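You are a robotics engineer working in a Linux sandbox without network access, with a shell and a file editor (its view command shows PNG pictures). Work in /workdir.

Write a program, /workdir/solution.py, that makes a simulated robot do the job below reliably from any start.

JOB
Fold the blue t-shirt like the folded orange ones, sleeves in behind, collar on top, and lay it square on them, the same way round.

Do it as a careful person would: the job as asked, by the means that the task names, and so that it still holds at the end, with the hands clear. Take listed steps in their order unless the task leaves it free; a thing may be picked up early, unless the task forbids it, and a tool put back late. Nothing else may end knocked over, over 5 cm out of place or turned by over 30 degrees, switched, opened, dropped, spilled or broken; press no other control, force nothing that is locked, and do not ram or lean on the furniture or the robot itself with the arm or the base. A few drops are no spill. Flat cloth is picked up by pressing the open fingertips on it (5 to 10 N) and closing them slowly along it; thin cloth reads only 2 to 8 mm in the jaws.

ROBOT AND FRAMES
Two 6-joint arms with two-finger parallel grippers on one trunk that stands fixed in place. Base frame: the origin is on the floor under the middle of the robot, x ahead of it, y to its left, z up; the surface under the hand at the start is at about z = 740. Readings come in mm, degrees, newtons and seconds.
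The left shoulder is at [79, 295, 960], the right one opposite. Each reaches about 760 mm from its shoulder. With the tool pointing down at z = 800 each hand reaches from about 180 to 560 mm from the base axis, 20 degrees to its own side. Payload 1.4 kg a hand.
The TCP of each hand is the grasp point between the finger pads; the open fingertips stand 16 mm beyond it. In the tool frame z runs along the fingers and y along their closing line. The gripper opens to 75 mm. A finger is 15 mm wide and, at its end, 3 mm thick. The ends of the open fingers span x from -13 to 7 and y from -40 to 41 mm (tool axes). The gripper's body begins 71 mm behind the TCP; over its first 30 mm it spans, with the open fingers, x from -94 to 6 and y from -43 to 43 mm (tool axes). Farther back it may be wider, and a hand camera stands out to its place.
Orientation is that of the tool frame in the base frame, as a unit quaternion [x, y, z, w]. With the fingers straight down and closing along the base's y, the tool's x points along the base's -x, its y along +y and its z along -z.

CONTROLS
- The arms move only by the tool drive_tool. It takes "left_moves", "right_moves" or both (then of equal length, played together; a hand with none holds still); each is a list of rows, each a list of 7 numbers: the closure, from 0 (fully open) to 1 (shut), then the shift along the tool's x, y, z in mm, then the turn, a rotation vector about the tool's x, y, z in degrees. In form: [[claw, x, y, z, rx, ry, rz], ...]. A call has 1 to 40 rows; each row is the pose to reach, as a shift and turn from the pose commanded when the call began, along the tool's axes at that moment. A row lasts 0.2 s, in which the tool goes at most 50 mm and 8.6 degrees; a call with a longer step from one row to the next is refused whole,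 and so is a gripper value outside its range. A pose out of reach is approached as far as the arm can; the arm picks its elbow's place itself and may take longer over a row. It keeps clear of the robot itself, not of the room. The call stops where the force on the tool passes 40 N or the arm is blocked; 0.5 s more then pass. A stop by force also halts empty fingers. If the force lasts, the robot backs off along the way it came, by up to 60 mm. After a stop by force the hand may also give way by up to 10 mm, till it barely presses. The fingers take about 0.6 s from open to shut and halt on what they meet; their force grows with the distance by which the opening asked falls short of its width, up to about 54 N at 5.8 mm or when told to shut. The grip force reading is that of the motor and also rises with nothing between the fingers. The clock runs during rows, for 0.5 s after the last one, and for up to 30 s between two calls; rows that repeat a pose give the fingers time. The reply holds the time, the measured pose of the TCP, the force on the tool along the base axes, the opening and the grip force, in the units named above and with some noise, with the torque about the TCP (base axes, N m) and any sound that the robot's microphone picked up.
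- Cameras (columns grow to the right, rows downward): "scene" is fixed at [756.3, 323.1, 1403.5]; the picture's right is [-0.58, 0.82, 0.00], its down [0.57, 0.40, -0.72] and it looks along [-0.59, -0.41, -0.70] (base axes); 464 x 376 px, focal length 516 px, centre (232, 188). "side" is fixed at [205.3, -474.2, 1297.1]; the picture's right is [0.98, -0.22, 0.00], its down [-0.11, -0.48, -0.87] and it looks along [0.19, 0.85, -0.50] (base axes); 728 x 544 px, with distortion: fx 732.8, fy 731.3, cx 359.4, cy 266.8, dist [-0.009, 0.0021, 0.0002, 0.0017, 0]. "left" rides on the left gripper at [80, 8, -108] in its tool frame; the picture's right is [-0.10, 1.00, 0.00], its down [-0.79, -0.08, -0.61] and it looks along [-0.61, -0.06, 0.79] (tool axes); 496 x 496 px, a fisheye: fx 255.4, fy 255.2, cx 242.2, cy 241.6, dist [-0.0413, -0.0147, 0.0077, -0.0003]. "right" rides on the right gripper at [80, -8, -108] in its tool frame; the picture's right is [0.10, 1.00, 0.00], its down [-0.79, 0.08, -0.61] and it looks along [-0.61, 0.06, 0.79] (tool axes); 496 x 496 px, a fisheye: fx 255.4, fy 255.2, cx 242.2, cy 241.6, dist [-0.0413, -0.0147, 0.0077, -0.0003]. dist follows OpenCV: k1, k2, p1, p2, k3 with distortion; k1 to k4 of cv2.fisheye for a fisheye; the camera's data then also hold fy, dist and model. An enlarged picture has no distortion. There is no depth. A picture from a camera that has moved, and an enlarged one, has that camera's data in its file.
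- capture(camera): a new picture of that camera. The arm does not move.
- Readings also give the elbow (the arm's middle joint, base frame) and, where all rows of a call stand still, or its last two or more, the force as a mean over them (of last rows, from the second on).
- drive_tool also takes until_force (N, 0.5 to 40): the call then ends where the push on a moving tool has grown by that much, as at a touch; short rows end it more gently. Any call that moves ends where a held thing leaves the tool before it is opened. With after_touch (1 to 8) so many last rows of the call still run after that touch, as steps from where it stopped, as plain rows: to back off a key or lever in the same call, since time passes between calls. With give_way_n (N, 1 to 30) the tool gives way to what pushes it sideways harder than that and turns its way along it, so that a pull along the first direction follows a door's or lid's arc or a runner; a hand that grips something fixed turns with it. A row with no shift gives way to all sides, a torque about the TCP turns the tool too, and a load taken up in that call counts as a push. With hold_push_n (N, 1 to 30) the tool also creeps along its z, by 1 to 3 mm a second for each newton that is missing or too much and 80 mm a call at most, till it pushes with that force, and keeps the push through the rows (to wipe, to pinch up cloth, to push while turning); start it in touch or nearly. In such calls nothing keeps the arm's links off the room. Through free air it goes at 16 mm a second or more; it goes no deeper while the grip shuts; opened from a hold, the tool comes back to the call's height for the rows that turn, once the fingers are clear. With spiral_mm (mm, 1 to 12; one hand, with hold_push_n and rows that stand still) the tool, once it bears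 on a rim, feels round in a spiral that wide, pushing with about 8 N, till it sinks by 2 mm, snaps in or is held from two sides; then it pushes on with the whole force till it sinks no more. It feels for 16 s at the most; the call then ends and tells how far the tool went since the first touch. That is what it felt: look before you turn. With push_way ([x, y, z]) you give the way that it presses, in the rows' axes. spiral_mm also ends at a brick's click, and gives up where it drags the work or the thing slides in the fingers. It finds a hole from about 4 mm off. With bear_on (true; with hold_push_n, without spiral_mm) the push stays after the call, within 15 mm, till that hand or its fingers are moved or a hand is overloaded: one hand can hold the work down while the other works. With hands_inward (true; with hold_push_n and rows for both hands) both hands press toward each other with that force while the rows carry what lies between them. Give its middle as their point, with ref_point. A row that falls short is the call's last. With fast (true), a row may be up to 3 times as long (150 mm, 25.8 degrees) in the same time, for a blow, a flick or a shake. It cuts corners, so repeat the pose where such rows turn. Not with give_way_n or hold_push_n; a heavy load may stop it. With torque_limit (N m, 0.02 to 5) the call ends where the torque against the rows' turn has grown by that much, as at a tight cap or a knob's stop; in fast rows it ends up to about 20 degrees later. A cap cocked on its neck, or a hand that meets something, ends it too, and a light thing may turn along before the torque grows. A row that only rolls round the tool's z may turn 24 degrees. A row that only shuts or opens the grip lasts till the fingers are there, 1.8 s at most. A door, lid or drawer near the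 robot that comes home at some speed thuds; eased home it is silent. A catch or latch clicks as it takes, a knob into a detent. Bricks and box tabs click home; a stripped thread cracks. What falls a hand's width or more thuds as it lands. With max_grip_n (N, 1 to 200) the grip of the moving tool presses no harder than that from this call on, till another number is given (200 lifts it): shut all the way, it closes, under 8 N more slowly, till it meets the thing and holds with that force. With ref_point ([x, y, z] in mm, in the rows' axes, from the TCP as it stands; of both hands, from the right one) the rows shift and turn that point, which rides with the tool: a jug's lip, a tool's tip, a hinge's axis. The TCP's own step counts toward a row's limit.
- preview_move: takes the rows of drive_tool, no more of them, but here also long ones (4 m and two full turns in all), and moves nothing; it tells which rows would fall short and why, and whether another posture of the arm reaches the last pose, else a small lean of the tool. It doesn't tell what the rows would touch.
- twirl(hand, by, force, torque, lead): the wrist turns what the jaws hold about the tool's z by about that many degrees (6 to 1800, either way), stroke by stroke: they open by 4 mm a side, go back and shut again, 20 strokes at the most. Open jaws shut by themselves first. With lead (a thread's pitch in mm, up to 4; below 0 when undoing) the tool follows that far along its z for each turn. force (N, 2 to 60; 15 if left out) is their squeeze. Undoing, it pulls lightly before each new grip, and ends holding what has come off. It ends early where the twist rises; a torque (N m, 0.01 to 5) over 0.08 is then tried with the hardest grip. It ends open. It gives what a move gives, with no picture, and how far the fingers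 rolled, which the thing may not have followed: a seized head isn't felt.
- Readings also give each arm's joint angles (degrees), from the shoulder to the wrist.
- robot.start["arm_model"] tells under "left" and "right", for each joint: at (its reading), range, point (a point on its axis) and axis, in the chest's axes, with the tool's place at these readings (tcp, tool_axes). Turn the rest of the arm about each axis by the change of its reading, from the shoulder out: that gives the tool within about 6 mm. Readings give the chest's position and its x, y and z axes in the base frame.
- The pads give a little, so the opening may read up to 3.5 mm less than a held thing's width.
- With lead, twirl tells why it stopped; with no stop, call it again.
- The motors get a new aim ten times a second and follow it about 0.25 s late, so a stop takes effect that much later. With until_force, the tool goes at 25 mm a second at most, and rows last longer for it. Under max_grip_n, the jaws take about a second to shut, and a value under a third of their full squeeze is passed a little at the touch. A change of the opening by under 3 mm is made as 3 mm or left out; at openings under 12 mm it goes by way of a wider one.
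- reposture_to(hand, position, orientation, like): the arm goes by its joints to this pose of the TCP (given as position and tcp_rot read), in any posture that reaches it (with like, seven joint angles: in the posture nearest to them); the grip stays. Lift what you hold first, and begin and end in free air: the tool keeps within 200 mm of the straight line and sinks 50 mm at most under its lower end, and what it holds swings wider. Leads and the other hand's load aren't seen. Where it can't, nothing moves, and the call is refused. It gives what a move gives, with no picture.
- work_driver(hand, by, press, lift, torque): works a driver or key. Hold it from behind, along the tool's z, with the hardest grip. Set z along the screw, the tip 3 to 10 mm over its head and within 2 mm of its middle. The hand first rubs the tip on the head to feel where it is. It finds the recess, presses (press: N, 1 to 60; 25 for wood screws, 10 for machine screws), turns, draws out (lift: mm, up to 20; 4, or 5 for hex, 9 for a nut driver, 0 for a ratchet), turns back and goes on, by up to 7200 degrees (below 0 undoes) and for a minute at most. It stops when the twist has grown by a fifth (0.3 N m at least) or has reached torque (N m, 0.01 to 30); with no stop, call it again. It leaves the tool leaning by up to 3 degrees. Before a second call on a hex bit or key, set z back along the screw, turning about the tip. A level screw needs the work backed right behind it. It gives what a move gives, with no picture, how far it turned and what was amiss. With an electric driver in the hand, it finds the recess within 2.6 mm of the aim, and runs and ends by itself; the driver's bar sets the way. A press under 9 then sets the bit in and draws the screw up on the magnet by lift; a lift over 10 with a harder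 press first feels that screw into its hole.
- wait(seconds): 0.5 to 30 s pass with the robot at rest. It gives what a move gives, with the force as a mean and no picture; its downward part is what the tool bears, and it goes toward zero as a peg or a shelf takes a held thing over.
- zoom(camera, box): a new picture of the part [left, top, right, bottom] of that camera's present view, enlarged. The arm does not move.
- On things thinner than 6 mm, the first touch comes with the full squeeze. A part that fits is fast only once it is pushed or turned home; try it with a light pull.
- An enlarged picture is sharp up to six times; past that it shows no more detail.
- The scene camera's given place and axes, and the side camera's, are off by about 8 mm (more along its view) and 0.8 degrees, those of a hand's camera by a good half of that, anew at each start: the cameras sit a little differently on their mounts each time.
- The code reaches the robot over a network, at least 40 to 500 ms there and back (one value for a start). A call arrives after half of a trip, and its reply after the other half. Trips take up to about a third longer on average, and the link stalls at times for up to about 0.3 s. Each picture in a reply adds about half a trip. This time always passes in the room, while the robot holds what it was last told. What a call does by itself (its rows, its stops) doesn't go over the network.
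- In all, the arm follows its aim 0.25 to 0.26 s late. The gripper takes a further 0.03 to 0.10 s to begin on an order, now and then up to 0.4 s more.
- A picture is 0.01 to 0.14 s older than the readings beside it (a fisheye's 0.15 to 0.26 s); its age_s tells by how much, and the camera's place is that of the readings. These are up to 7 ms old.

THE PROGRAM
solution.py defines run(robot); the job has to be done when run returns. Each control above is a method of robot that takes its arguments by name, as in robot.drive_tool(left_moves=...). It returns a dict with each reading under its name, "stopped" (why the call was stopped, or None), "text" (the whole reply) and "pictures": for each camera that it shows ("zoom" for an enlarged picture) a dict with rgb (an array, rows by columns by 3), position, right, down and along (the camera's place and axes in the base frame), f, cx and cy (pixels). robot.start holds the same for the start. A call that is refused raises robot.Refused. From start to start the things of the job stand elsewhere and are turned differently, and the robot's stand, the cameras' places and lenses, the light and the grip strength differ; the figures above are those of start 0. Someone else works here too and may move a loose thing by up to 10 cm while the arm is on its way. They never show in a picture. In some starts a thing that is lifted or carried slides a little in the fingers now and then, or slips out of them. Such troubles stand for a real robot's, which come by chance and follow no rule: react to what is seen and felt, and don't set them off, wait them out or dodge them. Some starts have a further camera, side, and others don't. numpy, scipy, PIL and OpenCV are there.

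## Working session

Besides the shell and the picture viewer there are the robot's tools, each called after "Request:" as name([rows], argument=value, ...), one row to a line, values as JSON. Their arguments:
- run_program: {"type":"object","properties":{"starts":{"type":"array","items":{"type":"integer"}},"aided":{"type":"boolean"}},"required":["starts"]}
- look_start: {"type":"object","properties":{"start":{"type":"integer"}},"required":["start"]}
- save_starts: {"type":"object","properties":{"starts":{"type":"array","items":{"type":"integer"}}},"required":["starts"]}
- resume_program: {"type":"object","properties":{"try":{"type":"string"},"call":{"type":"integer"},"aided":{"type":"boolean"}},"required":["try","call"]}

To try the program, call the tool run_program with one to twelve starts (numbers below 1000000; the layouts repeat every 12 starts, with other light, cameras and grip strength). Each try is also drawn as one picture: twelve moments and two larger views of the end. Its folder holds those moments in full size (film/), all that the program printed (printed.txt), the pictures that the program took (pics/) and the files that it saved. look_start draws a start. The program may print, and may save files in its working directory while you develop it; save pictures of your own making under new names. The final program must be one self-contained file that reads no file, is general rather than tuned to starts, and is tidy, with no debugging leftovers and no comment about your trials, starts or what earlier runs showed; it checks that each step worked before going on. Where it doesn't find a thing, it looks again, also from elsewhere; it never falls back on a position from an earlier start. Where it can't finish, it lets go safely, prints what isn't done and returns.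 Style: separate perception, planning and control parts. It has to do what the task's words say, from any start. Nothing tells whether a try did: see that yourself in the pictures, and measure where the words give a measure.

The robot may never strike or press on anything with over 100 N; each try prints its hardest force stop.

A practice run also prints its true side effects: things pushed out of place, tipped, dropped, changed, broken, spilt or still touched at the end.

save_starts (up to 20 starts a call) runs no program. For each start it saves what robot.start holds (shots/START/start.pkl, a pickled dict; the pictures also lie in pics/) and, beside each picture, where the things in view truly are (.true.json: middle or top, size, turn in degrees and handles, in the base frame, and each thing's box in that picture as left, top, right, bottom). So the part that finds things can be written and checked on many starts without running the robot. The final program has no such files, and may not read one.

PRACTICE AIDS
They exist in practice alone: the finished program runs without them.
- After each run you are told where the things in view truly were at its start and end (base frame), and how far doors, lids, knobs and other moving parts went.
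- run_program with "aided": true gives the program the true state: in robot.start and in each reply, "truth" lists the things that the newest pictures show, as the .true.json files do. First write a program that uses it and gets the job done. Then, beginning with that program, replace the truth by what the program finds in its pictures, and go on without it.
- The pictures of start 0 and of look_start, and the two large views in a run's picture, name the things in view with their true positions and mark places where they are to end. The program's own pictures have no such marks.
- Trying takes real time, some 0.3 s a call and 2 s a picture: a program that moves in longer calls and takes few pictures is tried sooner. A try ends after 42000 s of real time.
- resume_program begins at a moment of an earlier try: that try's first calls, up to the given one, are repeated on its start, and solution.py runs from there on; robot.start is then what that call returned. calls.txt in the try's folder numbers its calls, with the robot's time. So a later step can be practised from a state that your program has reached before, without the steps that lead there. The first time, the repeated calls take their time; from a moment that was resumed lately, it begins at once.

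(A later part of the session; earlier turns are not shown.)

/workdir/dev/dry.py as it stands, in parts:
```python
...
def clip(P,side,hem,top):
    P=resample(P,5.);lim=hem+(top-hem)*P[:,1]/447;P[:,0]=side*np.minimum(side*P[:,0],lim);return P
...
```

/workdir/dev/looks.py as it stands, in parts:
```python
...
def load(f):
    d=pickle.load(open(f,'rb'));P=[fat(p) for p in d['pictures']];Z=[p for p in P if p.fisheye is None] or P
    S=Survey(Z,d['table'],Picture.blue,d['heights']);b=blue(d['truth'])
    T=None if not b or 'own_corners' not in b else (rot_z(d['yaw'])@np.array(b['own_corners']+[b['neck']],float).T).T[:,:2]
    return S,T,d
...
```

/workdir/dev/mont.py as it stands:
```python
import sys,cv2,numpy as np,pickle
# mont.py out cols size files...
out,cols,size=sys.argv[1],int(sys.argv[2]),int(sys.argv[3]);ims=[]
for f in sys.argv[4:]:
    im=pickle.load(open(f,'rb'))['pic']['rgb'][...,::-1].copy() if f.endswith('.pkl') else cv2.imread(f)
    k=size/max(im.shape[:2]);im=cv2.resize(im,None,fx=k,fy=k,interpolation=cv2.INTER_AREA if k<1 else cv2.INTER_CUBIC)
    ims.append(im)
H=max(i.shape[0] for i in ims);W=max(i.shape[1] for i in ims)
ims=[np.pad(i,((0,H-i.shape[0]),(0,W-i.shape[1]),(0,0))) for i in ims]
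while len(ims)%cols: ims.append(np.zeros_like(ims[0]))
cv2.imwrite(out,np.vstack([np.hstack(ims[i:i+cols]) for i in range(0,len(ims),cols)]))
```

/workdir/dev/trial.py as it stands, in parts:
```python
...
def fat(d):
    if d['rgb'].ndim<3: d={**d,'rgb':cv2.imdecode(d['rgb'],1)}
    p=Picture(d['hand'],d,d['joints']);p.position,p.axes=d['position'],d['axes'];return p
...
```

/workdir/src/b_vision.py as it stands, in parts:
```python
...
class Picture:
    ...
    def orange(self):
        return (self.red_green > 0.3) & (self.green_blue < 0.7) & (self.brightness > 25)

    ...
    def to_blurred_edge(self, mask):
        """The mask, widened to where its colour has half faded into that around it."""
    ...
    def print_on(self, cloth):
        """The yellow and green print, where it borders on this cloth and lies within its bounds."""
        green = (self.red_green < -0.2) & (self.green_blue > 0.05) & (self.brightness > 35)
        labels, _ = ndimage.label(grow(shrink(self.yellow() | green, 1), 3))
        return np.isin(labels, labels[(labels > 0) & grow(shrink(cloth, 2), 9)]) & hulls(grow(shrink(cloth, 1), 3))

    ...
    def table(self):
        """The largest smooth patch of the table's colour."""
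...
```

View /tmp/m.png

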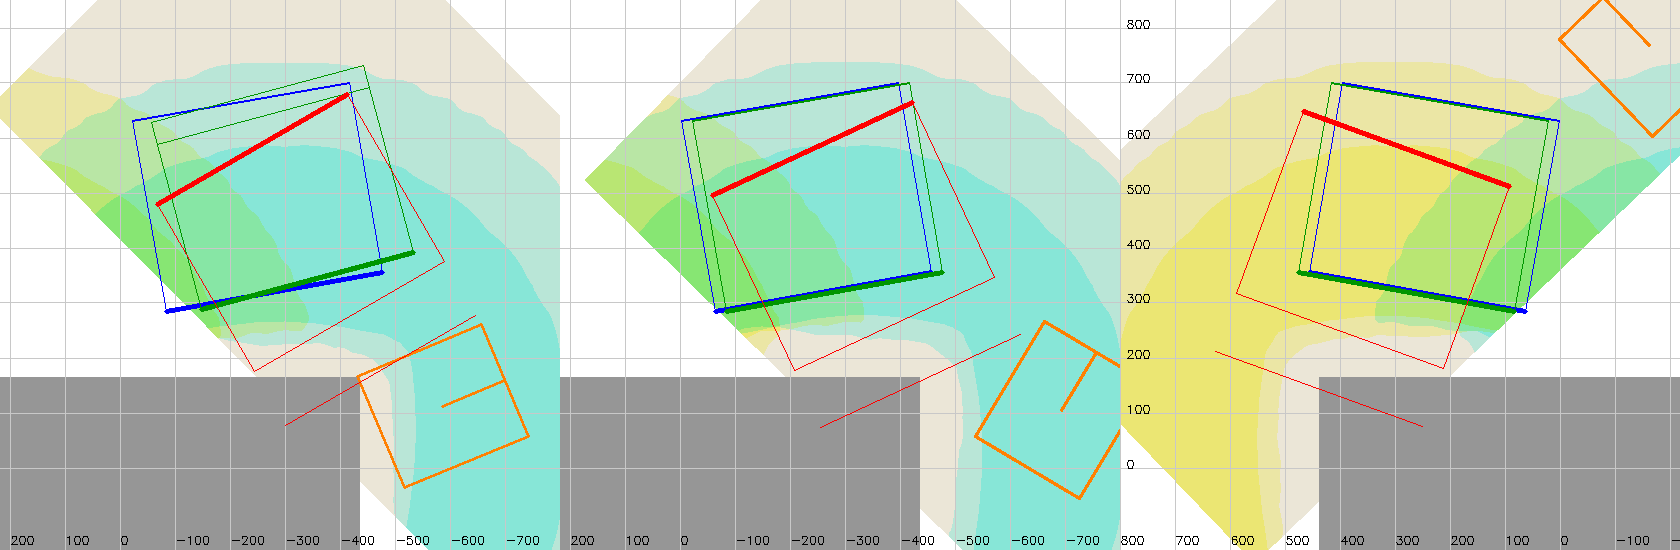

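```bash
cd /workdir/dev; cat looks.py | cut -c1-200; cat > /tmp/o.py <<'E'
import sys;sys.path.insert(0,'/workdir/dev')
from looks import *
I=[]
for f in ['042_start125/look_30_stack_orange','042_start125/look_11_spread_orange','042_start137/look_23_spread_orange','042_start125/look_34_spread_orange']:
    if not os.path.exists(f'/workdir/runs/{f}.pkl'): continue
    d=pickle.load(open(f'/workdir/runs/{f}.pkl','rb'));p=fat(d['pictures'][0]);c=p.orange();pr=p.print_on(c)
    a=np.clip(p.rgb,0,255).astype(np.uint8)[...,::-1].copy();b=np.zeros_like(a);b[c]=(0,0,255);b[pr]=(0,255,0);b[p.to_blurred_edge(c)&~c&~pr]=(255,0,0)
    t=p.table();print(f,np.percentile(p.red_green[t],[5,50,95]) if t.any() else 0,np.percentile(p.red_green[c],[5,25,50,75,95]),np.percentile(p.green_blue[c],[5,50,95]))
    I.append(cv2.resize(np.vstack([a,b]),None,fx=.6,fy=.6))
cv2.imwrite('/tmp/m.png',np.hstack(I))
E
python3 /tmp/o.py; sed -n '/^class Picture/,/def blue/p' ../src/b_vision.py | grep -n "red_green\|colour\|brightness"; sed -n '/^class Lie/,/^def hem_doubt/p' ../src/c_tshirt.py
```

```text
"saved looks as surveys"
import glob,pickle,os,numpy as np
from trial import *
def load(f):
    d=pickle.load(open(f,'rb'));P=[fat(p) for p in d['pictures']];Z=[p for p in P if p.fisheye is None] or P
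    S=Survey(Z,d['table'],Picture.blue,d['heights']);b=blue(d['truth'])
    T=None if not b or 'own_corners' not in b else (rot_z(d['yaw'])@np.array(b['own_corners']+[b['neck']],float).T).T[:,:2]
    return S,T,d
def find(run,k): return glob.glob(f'/workdir/runs/{run}/look_{k:02d}_*blue.pkl')[0]
042_start125/look_30_stack_orange [0.1 0.1 0.1] [0.3 0.4 0.4 0.6 0.7] [0.1 0.3 0.5]
042_start137/look_23_spread_orange [0.1 0.1 0.1] [0.3 0.4 0.4 0.4 0.7] [0.1 0.4 0.5]
042_start125/look_34_spread_orange [0.1 0.1 0.1] [0.3 0.4 0.4 0.4 0.7] [0.1 0.4 0.5]
11:        self.colour = cv2.GaussianBlur(self.rgb.astype(np.float32), (0, 0), 0.8) + 2.0
12:        logs = np.log(self.colour)
13:        self.red_green = logs[..., 0] - logs[..., 1]
15:        self.brightness = self.colour.mean(2)
class Lie:
    """How the shirt lies: the flat shirt that fits it best, and where the cloth falls short of that."""

    def __init__(self, survey, laid):
        self.survey, self.spread = survey, fit_spread(survey, laid)
        self.trust = self.spread.score + np.interp(survey.area, [50e3, 110e3, 135e3], [-150, 0, 250])
        self.known = self.trust > 385

    def miss(self, own):
        """How far these points of the flat shirt lie outside the cloth."""
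        points = self.spread.on_table(own)
        return self.survey.shape.outside(points) * self.survey.borne(points)

    def line(self, hem, top):
        """Where the line from u = `hem` on the hem to u = `top` on the top edge truly ends, and how far off."""
        ends = self.spread.on_table([(hem, 0.0), (top, top_edge(top))])
        way = unit(ends[1] - ends[0])
        found = ends[0] + self.survey.shape.stretch(ends[0], way)[:, None] * way
        return found, norm(found - ends)

    def hem_corner(self, side):
        """How far from the middle the cloth has its lowest corner on this side."""
        own = self.spread.own(self.survey.outline) * [side, 1]
        return own[np.argmax(own @ [1, -1.2]), 0]

    def wing(self, side):
        """The share of the sleeve and flank on this side that lies spread out."""
        wing = SHIRT_GRID.points[filled(SHIRT_GRID, SHIRT) & (side * SHIRT_GRID.points[..., 0] > 115)]
        return np.mean(self.miss(wing[::7]) < 5)

    def panel_flaw(self, low, high):
        """By how much the hem or the top edge is out of place between u = `low` and u = `high`."""
        u = np.linspace(low, high, 25)
        return max(np.percentile(abs(self.miss(np.c_[u, v])), 90) for v in (0 * u, top_edge(u)))


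def hem_doubt(survey, first, second):
```

View /tmp/m.png

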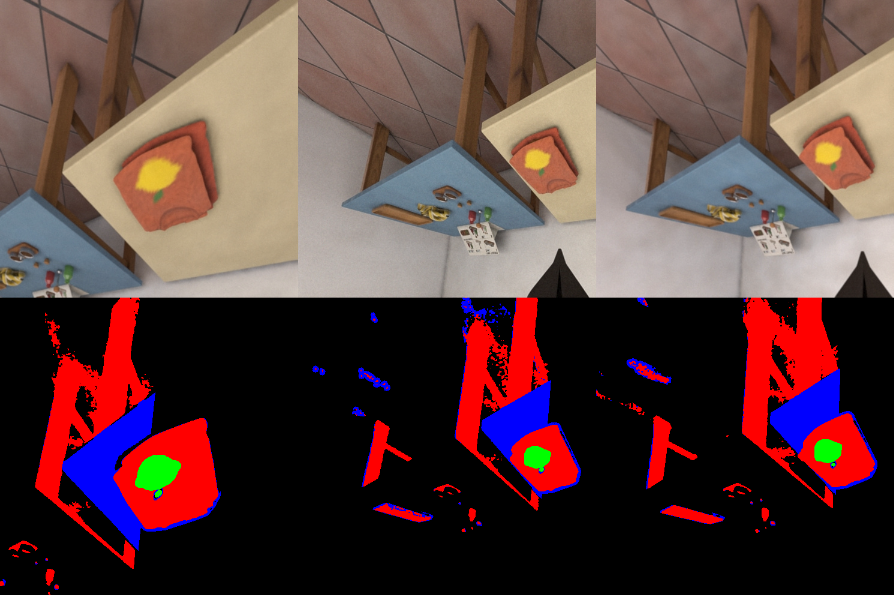

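```bash
cd /workdir; f=""; for s in 120 121 122 126 127 131; do f="$f $(ls runs/042_start$s/top_*restore_blue.png | tail -1)"; done; python3 dev/mont.py /tmp/m.png 4 400 $f runs/042_start140/top_45*.png runs/042_start140/top_47*.png; grep -E "lay start|pile lay|NO ROOM|PRINT inspect|packet lay" runs/042_start140/log.txt | tail -9 | cut -c1-260; grep -n "    def " src/b_vision.py | head -9
```

```text
>> packet lay [420, -80] 30.0 234 1.1 [260, 270]
>> lay start [[590, 93, 948, -70, 75, 0], [654, -19, 948, -60, -25, 56]] held [45, -5] toes [32, 24] skews [-10, 0] end [[388, -24, 755, -70, 45, 0], [452, -136, 755, -60, -10, 0]]
>> lay start [[590, 93, 948, -70, 75, 0], [654, -19, 948, -60, -25, 56]] held [45, -5] toes [32, 24] skews [-10, 0] end [[388, -24, 755, -70, 45, 0], [452, -136, 755, -60, -10, 0]]
>> pile lay [459, -343] 29 136 203
>> lay start [[607, -182, 984, -53, 75, 0], [674, -301, 984, 105, 35, -70]] held [41, 25] toes [29, 25] skews [8, 11] end [[426, -284, 796, -53, 50, -10], [492, -403, 796, 92, 20, 3]]
>> PRINT inspect: the folded shirt is out of reach
>> PRINT inspect: the folded shirt is out of reach
>> PRINT inspect: the folded shirt is out of reach
10:    def __init__(self, hand, data, joints):
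23:    def _stretch(self, angle):
26:    def camera_rays(self, pixels):
35:    def rays(self, pixels):
38:    def project(self, points):
45:    def on_plane(self, pixels, z):
50:    def box_around(self, points, margin=14):
58:    def blue(self):
61:    def orange(self):
```

View /tmp/m.png

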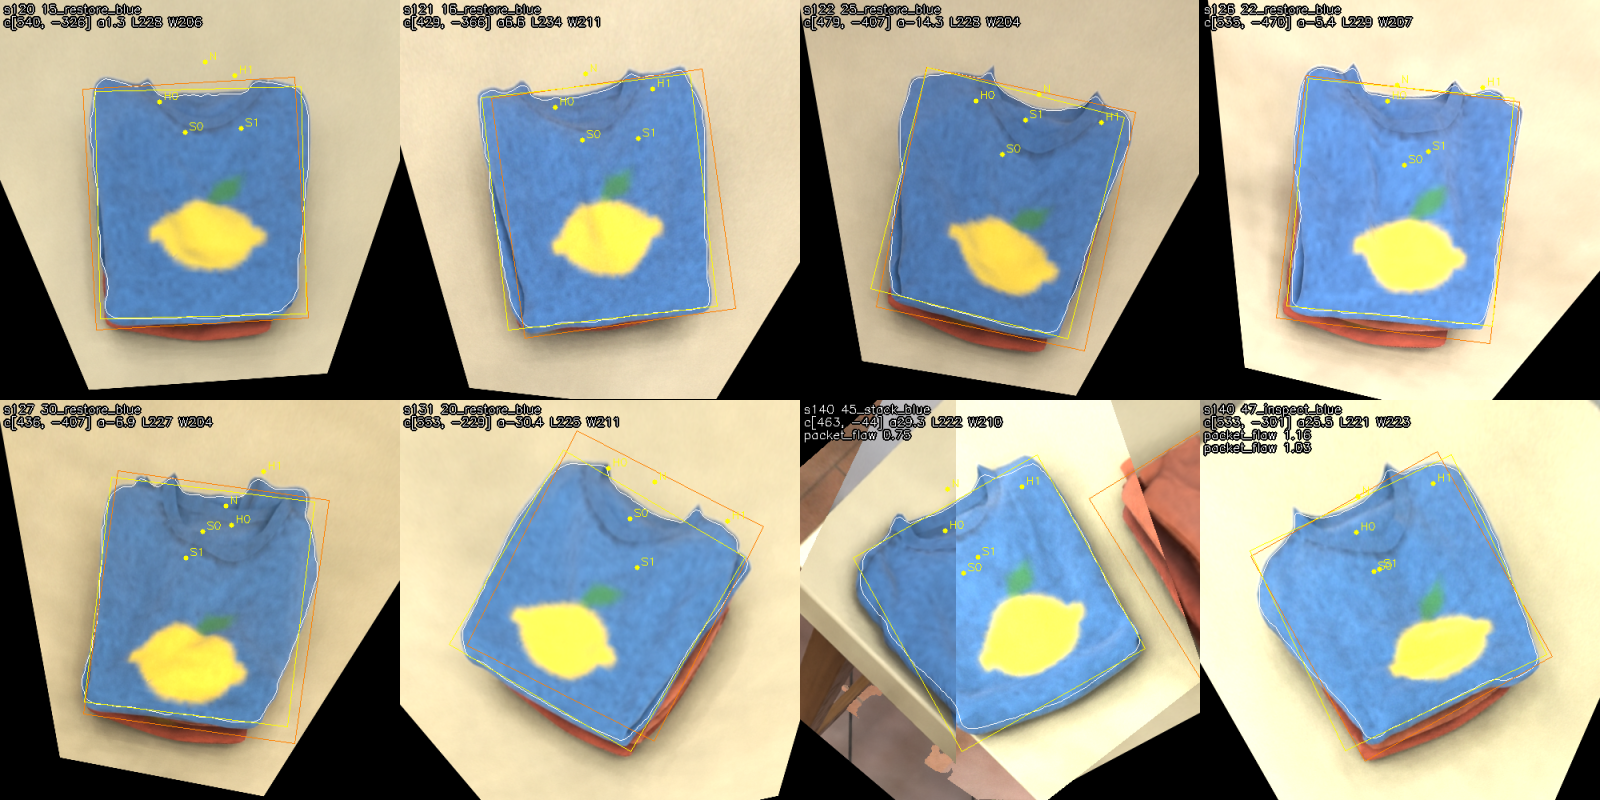

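```bash
cd /workdir; python3 dev/mont.py /tmp/m.png 7 280 runs/042_start128/top_{07,08,09,42,43,45,46,48,49}_*blue.png runs/042_start140/top_{09,10,11,15,16,17,18,64}_*blue.png runs/042_start125/top_{13,14,15,41,42,43,46,58,59,60,63}_*blue.png
```

```text
(no output)
```

View /tmp/m.png

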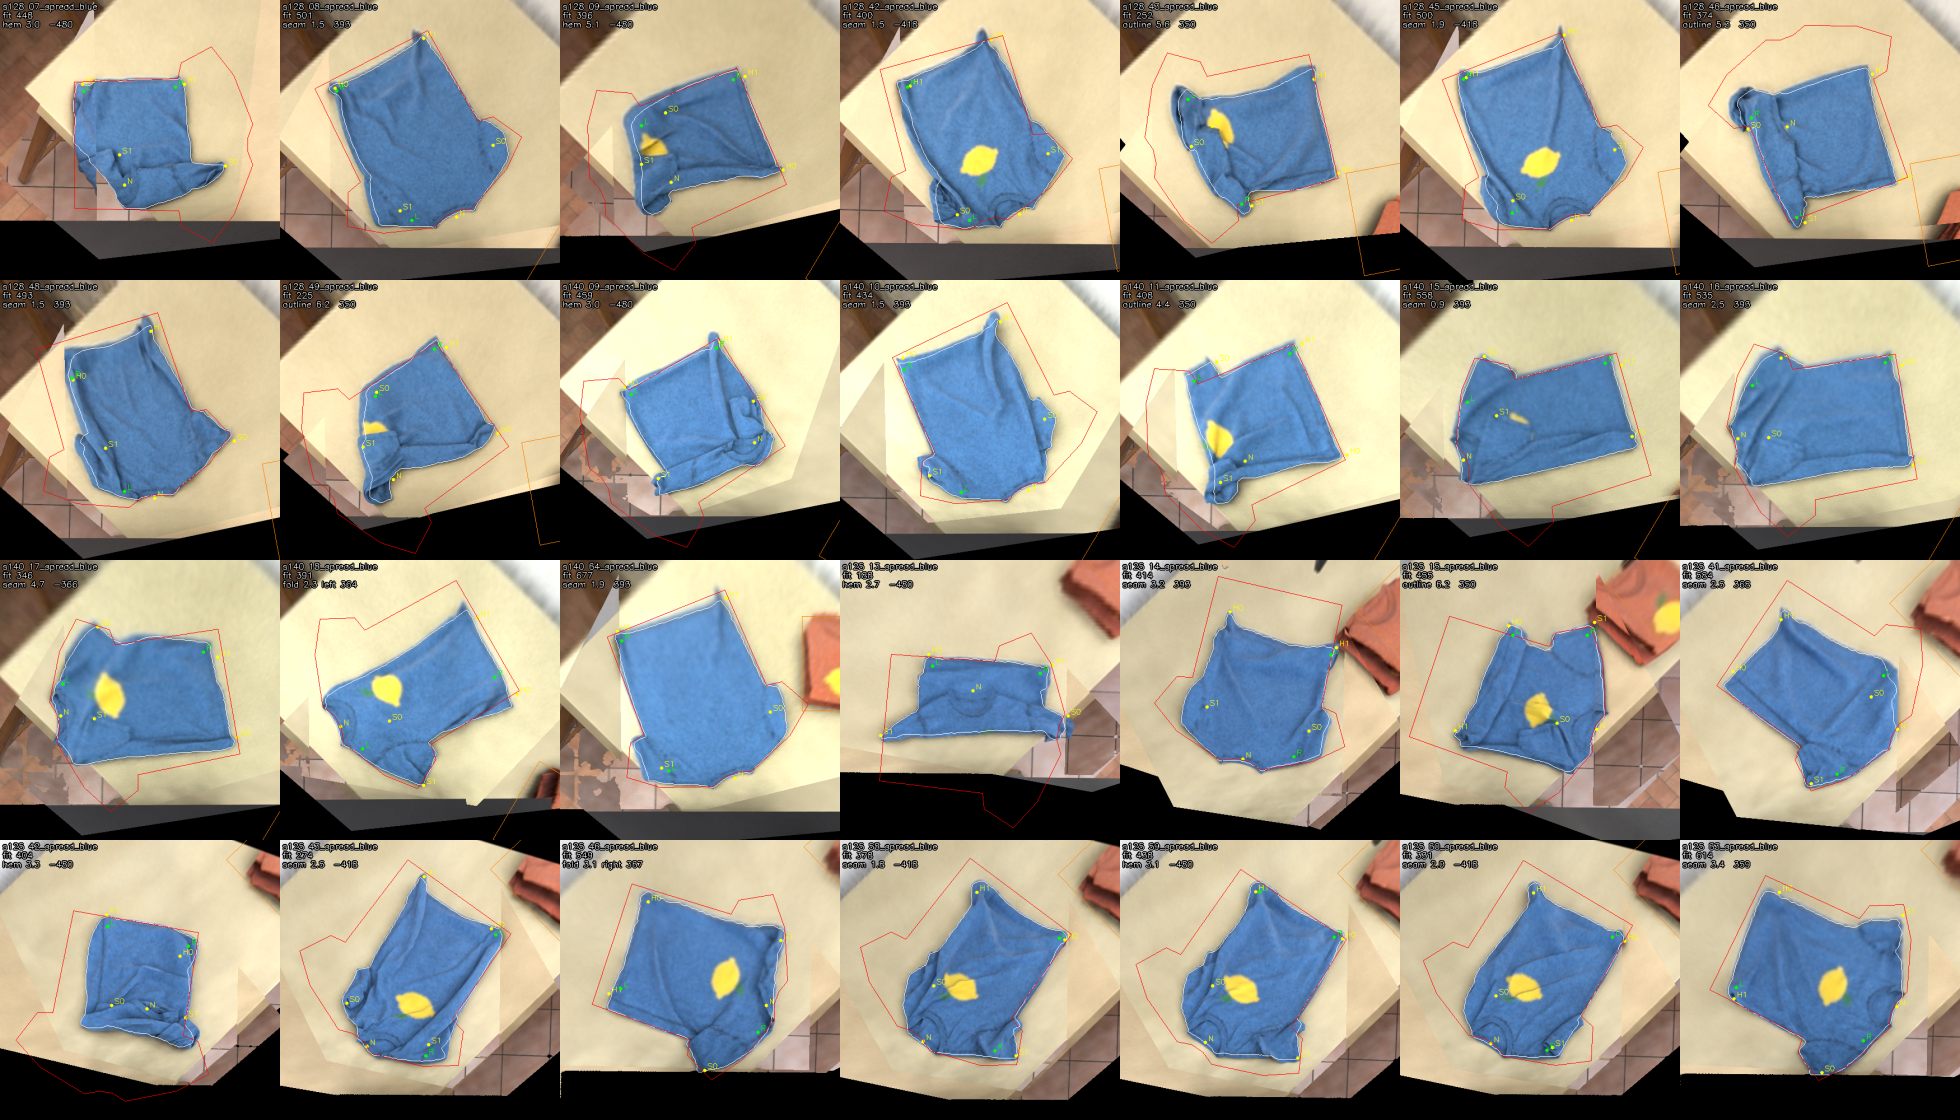

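```bash
cd /workdir; wc -l src/*.py; cat src/h_job.py
```

```text
   177 src/a_base.py
   302 src/b_vision.py
   142 src/c_survey.py
   183 src/c_tshirt.py
   299 src/d_plan.py
   289 src/e_legs.py
   202 src/f_pile.py
   579 src/f_steps.py
    98 src/g_control.py
   365 src/h_job.py
  2636 total


# ======================================================================================
# The job. Each step looks whether the one before it worked, acts, and names the step that follows.
# ======================================================================================

MAX_STEPS = 66  # after so many the shirt is not spread again
LAST_STEPS = 14  # so many more may finish what is begun
STEPS_TO_REFOLD = 12
FLARE = 8.0  # by so much the folded shirt can be made narrower as it is carried to the pile
FOUR_LAYERS = 4.9  # the least that they read in the jaws
MOST_SLIP = 12.0  # of the upper orange shirt on the lower
PILE_RIM = np.array([6.0, 8.0])  # by so much the rounded pile is longer and wider than it looks


class Job:
    def __init__(self, robot):
        self.calibration = Calibration(robot.start)
        self.arms = Arms(robot, self.calibration)
        self.space = self.arms.space
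        self.planner = self.laid = self.stacked = None
        self.pile_home = self.print_home = self.slip = None
        self.whereabouts = np.array([450.0, 0.0])
        self.random = np.random.default_rng(0)
        self.creep = FOLD_CREEP
        self.steps, self.lays, self.squarings, self.tried, self.pushed = 0, 0, 0, [], False
        self.undone = "the blue shirt is not folded"

    def do(self):
        self.get_bearings()
        self.go_on(self.spread)
        if self.pile_astray:
            self.steps = MAX_STEPS
            self.go_on(self.restore)

    def go_on(self, step):
        """Take step after step. One that fails is tried again with more care, and at last given up for an earlier one."""
        failures = 0
        while step and self.steps < MAX_STEPS + LAST_STEPS * (step not in (self.fetch, self.spread)):
            self.steps += 0.4 if step in (self.stack, self.restore) else 1
            self.space.caution = 7.0 * (failures % 3)
            try:
                step, failures = step(), 0
            except (Failure, ValueError, self.arms.robot.Refused) as trouble:
                print(f"{step.__name__}: {trouble}")
                self.set_down()
                failures += 1
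                if failures % 3 == 0 and step != self.restore:
                    step = self.fetch if step == self.spread else self.spread

    @property
    def tolerance(self):
        """How large a flaw is let pass on the way: more as the chances to do better run out."""
        return np.interp(self.steps, [MAX_STEPS / 3, MAX_STEPS], [1.0, 1.3])

    def varied(self, hold):
        """The hold at a cost that keeps the job from going round in circles."""
        if hold.kind == "outline":
            return replace(hold, cost=hold.cost + np.clip(0.1 * (len(self.tried) - 5), 0, 0.5) * self.random.uniform(-1, 1))
        return replace(hold, cost=hold.cost + 0.6 * max(self.tried[-5:].count(hold.kind) - 1, 0))

    # ---- Looking ----

    def take_pictures(self, poses):
        with self.arms.route() as route:
            route.swing({hand: poses.get(hand, survey_pose(hand, self.whereabouts)) for hand in HANDS}, QUICK)
            route.pause(2)
        return [self.arms.picture(hand) for hand in poses]

    def sweep(self):
        return [picture for joints in SWEEP
                for picture in self.take_pictures({hand: pose_at(hand, np.array(joints, float)) for hand in HANDS})]

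    def search(self, colour, heights, pictures=None):
        """Roughly where the garment of this colour is, from the picture of a sweep that shows it best."""
        surveys = [Survey([picture], self.calibration.table, colour, heights) for picture in pictures or self.sweep()]
        found = [survey for survey in surveys if survey.found]
        if not found:
            raise Failure(f"nothing {colour.__name__} is on the table")
        return max(found, key=lambda survey: survey.plumpness + 0.3 * survey.face_up).centre

    def get_bearings(self):
        pictures = self.sweep()
        if self.calibration.fit(pictures) < 0.6 and self.calibration.fit(self.sweep()) < 0.4:
            raise Failure("the table's edges are not clear")
        self.arms.take_bearings()
        pictures = [self.calibration.locate(picture) for picture in pictures]
        self.whereabouts = self.search(Picture.blue, FLAT, pictures)
        self.look_at_pile(self.search(Picture.orange, PILED, pictures))

    def survey(self, poses, colour, heights):
        pictures = self.take_pictures(poses)
        survey = Survey(pictures, self.calibration.table, colour, heights)
        if survey.found:
            outline = at_height(survey.outline, heights[-1])
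            pictures = [self.arms.picture(picture.hand, picture.box_around(outline)) for picture in pictures]
            survey = Survey(pictures, self.calibration.table, colour, heights)
        return survey

    def overlook(self, place):
        near = min(HANDS, key=lambda hand: norm(place - shoulder(hand)[:2]))
        return {near: overlook_pose(self.space, near, place)}

    def look_at_pile(self, place):
        for _ in range(3):
            survey = self.survey(self.overlook(place), Picture.orange, PILED)
            if survey.found and survey.face_up and (not survey.cut_off or norm(survey.centre - place) < 25):
                seen = Rectangle.around(survey.outline).facing(survey.centre - survey.print_centre)
                self.space.pile = Rectangle(seen.centre, seen.angle, *PILE_RIM + [seen.length, seen.width])
                if not self.pushed:
                    self.pile_home, self.print_home = self.space.pile, seen.local(survey.print_centre)
                self.slip = 2 * (seen.local(survey.print_centre) - self.print_home)
                self.planner = Planner(self.space, self.pile_home)
                return
            place = survey.centre if survey.found else self.search(Picture.orange, PILED)
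        raise Failure("the pile of orange shirts was not found")

    def look_at_shirt(self, heights=FLAT):
        for attempt in range(3):
            poses = {} if heights == STACKED else {hand: survey_pose(hand, self.whereabouts) for hand in HANDS}
            if attempt == 1 or not poses:
                poses.update(self.overlook(self.whereabouts))
            survey = self.survey(poses, Picture.blue, heights)
            self.whereabouts = survey.centre if survey.found else self.search(Picture.blue, FLAT)
            if survey.found and (attempt == 2 or not survey.cut_off):
                return survey
        raise Failure("the blue shirt was not found")

    # ---- Handling ----

    def pinch(self, poses, width, slide=(0.0, 0.0)):
        with self.arms.route() as route:
            add_pinch(route, poses, width, slide)
        if not all(self.arms.holds_cloth(hand) for hand in poses):
            raise Failure("a pinch came up empty")

    def pinch_through(self, poses):
        """Pinch the strip, and once more where the jaws have missed the side that is folded in."""
        self.pinch(poses, WIDE)
        thin = [hand for hand in HANDS if self.arms.opening(hand) < FOUR_LAYERS]
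        if thin:
            with contextlib.suppress(Unreachable), self.arms.route() as route:
                add_second_bite(route, thin)

    def pull_taut(self, span, height):
        """Spread the hands till they lag behind their aim; returns the length of the cloth between them."""
        gap = span.gap
        while span.gap - gap < 24 and span.gap < 600:
            span = span.moved(wider=55)
            try:
                with self.arms.route() as route:
                    route.move(span.poses(self.space, height), BRISK)
                    route.pause(1)
            except Unreachable:
                break
            gap = norm(self.arms.pose("left")[:3] - self.arms.pose("right")[:3])
        return gap - 8

    def tow(self, tow):
        self.pinch({tow.hand: tow.pose}, NARROW, -(GRIP - 3) * heading(tow.stops[0][2]))
        with self.arms.route() as route:
            add_tow(route, tow.hand, tow.stops)
        self.whereabouts = tow.stops[-1][0] - 100 * heading(tow.stops[-1][2])

    def shove(self, shove):
        """Drag the pile by its top; or feel for the table beside it, and push along the table."""
        hand, add_legs, rise = shove.pusher.hand, add_drag, 0.0
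        if isinstance(shove.pusher, Pusher):
            with self.arms.route() as route:
                add_probe(route, hand, backed(shove.poses[0]), shove.pusher.width)
            add_legs, rise = add_shove, np.clip(self.arms.pose(hand)[2] - TABLE_Z, -14, 3) - 1
        self.space.pile, self.pushed = None, True
        try:
            with self.arms.route(rise) as route:
                add_legs(route, hand, shove.poses)
        finally:
            self.space.pile = shove.end

    def set_down(self):
        """After a mishap: lay on the table whatever still hangs from the hands, open the jaws and lift them."""
        for attempt in range(4):
            self.arms.take_bearings()
            holding = [hand for hand in HANDS if self.arms.holds_cloth(hand) and self.arms.pose(hand)[2] > TABLE_Z + 100]
            try:
                with self.arms.route() as route:
                    route.jaws([hand for hand in HANDS if hand not in holding], OPENING)
                    route.pause(2)
                    if len(holding) == 2 and attempt == 0:
                        add_plain_lay(route, self.planner.home)
                    elif holding:
                        add_lowering(route, holding[-1], self.planner.home.span)
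                    route.move({hand: lifted(route.end(hand), max(TABLE_Z + 130 - route.end(hand)[2], 0)) for hand in HANDS}, BRISK)
                if holding:
                    self.whereabouts = self.planner.home.span.moved(150).middle
                return
            except Failure as trouble:
                print(f"letting go: {trouble}")
        self.arms.open_jaws()

    @property
    def pile_astray(self):
        return self.pushed and misplacement(self.space.pile, self.pile_home) > 1.5

    # ---- Steps ----

    def fetch(self, survey=None):
        """One hand takes the shirt by a corner and lays it where both hands reach it."""
        hand, pose = self.planner.fetching(survey or self.look_at_shirt(STACKED if self.stacked else FLAT))
        self.laid = self.stacked = None
        self.undone, self.whereabouts = "the blue shirt is not folded", self.planner.home.span.moved(70).middle
        with self.arms.route() as route:
            route.move({OTHER[hand]: parked(OTHER[hand])}, QUICK)
        self.pinch({hand: pose}, WIDE)
        with self.arms.route() as route:
            route.shift([hand], [0, 0, 60], BRISK)
            add_lowering(route, hand, self.planner.home.span)
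        return self.spread

    def spread(self, survey=None):
        """Hang the shirt from both hands, shake it and lay it out; from a fold line, this makes the first long fold."""
        survey = survey or self.look_at_shirt()
        if self.space.pile.outside(survey.outline).min() < -25:
            return self.fetch(survey)
        shoves = self.planner.clearing(Rectangle.around(survey.outline))
        if shoves:
            self.shove(shoves[0])
            self.look_at_pile(self.space.pile.centre)
            return self.spread
        lie = Lie(survey, self.laid)
        plan = self.planner.spreading(lie, [self.varied(hold) for hold in possible_holds(lie, self.laid, self.creep)], self.arms.row)
        if not plan:
            return self.fetch(survey)
        hold, poses, lay = plan
        self.tried.append(hold.kind)
        self.pinch(poses, hold.width)
        counts = 1 + self.laid.times_held(hold.spots) if self.laid else (1, 1)
        self.laid, thicknesses, height = None, [self.arms.opening(hand) for hand in HANDS], hold.hang + 70
        with self.arms.route() as route:
            hanging = add_hanging(route, lay, height)
        if hold.slack:
            hanging = replace(hanging, gap=self.pull_taut(hanging, height) - 10)
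            lay = self.planner.widened(lay, hold, hanging.gap + 10, self.arms.row)
        with contextlib.suppress(Unreachable), self.arms.route() as route:
            route.move(hanging.poses(self.space, height), BRISK)
            add_shakes(route, hanging, height)
        with self.arms.route() as route:
            add_spreading(route, lay, hold)
        self.laid = Laid(hold.kind, [lay.span.place(hand) for hand in HANDS], thicknesses,
                         np.sign(lay.travel) * heading(lay.span.angle), counts)
        self.whereabouts = lay.span.moved(0.45 * lay.travel).middle
        return self.tuck if hold.collar else self.spread

    def tuck(self):
        """Fold the second side in behind, which leaves a strip."""
        survey = self.look_at_shirt()
        off, fold = second_fold(Lie(survey, self.laid), self.tolerance)
        self.creep = np.clip(self.creep - 0.5 * off, FOLD_CREEP - 20, FOLD_CREEP + 20)
        if fold is None:
            return self.spread(survey)
        poses, way = self.planner.tucking(*fold)
        self.pinch(poses, NARROW, GRIP * fold[1])
        self.laid = None
        with self.arms.route() as route:
            add_tuck(route, Span.held_by(poses), way)
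        self.tried = []
        return self.halve

    def halve(self):
        """Lift the strip by its middle and lay it with the lower half underneath."""
        survey = self.look_at_shirt(FOLDED)
        strip = survey.face_up and survey.frame(survey.print_centre - survey.centre)
        if not strip or strip_flaw(survey, strip) > self.tolerance:
            return self.spread(survey)
        waist = cross_section(survey, strip, strip.length / 2 - FOLDED_LENGTH * min(strip.length / 462, 1))
        plan = self.planner.halving(waist.moved(wider=-2 * SIDE_INSET), strip.width + 15, self.arms.row)
        if not plan:
            self.tow(self.planner.haul(strip, (0, 180), lambda moved: self.planner.halving_cost(moved.centre, moved.angle)))
            return self.halve
        poses, lay = plan
        self.pinch_through(poses)
        with self.arms.route() as route:
            add_halving(route, lay)
        self.whereabouts, self.lays = lay.span.moved(HALF_HANG / 2).middle, 0
        return self.stack

    def stack(self):
        """Push the pile to where both hands reach over it, square it up and lay the folded shirt on it."""
        survey = self.look_at_shirt(FOLDED)
        packet = survey.face_up and survey.frame(survey.centre - survey.print_centre)
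        if not packet or not self.worth_laying(survey, packet):
            return self.spread(survey)
        self.undone = "the folded blue shirt is not on the pile"
        self.look_at_pile(self.space.pile.centre)
        shoves = self.planner.berthing(packet)
        if shoves:
            self.shove(shoves[0])
        elif norm(self.slip) > MOST_SLIP + 2 * self.squarings:
            self.squarings += 1
            self.shove(self.planner.squaring(self.slip))
        else:
            return self.lay_on_pile(survey, packet)
        return self.stack

    def worth_laying(self, survey, packet):
        return packet_flaw(survey, packet, replace(self.space.pile, width=self.space.pile.width + FLARE)) < 1.3 * self.tolerance

    def lay_on_pile(self, survey, packet):
        fold, chest = (cross_section(survey, packet, along - packet.length / 2) for along in (GRIP + 8, 175))
        poses = self.planner.stacking(fold.moved(wider=-2 * SIDE_INSET))
        self.pinch(poses, NARROW, (GRIP - 3) * packet.along)
        held = Span.held_by({hand: self.arms.pose(hand) for hand in HANDS})
        held = replace(held, floor=self.space.ground(packet.centre), toes=stacking_toes(held, chest.gap))
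        self.stacked = None
        with self.arms.route() as route:
            add_stacking(route, held, *self.planner.pile_lay(packet, held))
        self.lays += 1
        return self.inspect

    def look_at_stack(self):
        """See the shirt on the pile; the pile under it has moved as the shirt has."""
        self.whereabouts = self.space.pile.centre
        survey = self.look_at_shirt(STACKED)
        packet = survey.frame(self.space.pile.along)
        self.stacked = self.stacked or (self.space.pile, packet)
        self.space.pile = self.stacked[0].carried(self.stacked[1], packet)
        return survey, packet

    def inspect(self):
        """See whether the shirt is neat and lies square on the pile; if it is only askew or flared, lay it again."""
        survey, packet = self.look_at_stack()
        if not survey.face_up or packet_flaw(survey, packet, self.space.pile) > 1:
            self.undone = "the blue shirt is not neatly folded"
        elif stack_flaw(survey, self.space.pile) > 1:
            self.undone = "the blue shirt does not lie square on the pile"
        else:
            self.undone = None
        if self.undone and self.lays < 3 and survey.face_up and self.worth_laying(survey, packet):
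            return self.lay_on_pile(survey, packet)
        return self.restore

    def restore(self):
        """Push the pile back to where it stood. If the shirt on it will not do, begin again."""
        if self.stacked:
            garment = None
            self.look_at_stack()
        else:
            garment = Rectangle.around(self.look_at_shirt().outline)
            self.look_at_pile(self.space.pile.centre)
        shoves = self.pushed and self.planner.homing(garment)
        if shoves:
            self.shove(shoves[0])
            return self.restore
        return self.fetch if self.undone and self.steps < MAX_STEPS - STEPS_TO_REFOLD else None


def run(robot):
    job = Job(robot)
    try:
        job.do()
    except (Failure, robot.Refused) as trouble:
        print(f"Gave up: {trouble}")
    job.set_down()
    print(f"Not done: {job.undone}." if job.undone else "The blue shirt lies folded on the pile.")
    if job.pile_astray:
        print("Not done: the pile is not back where it stood.")
```

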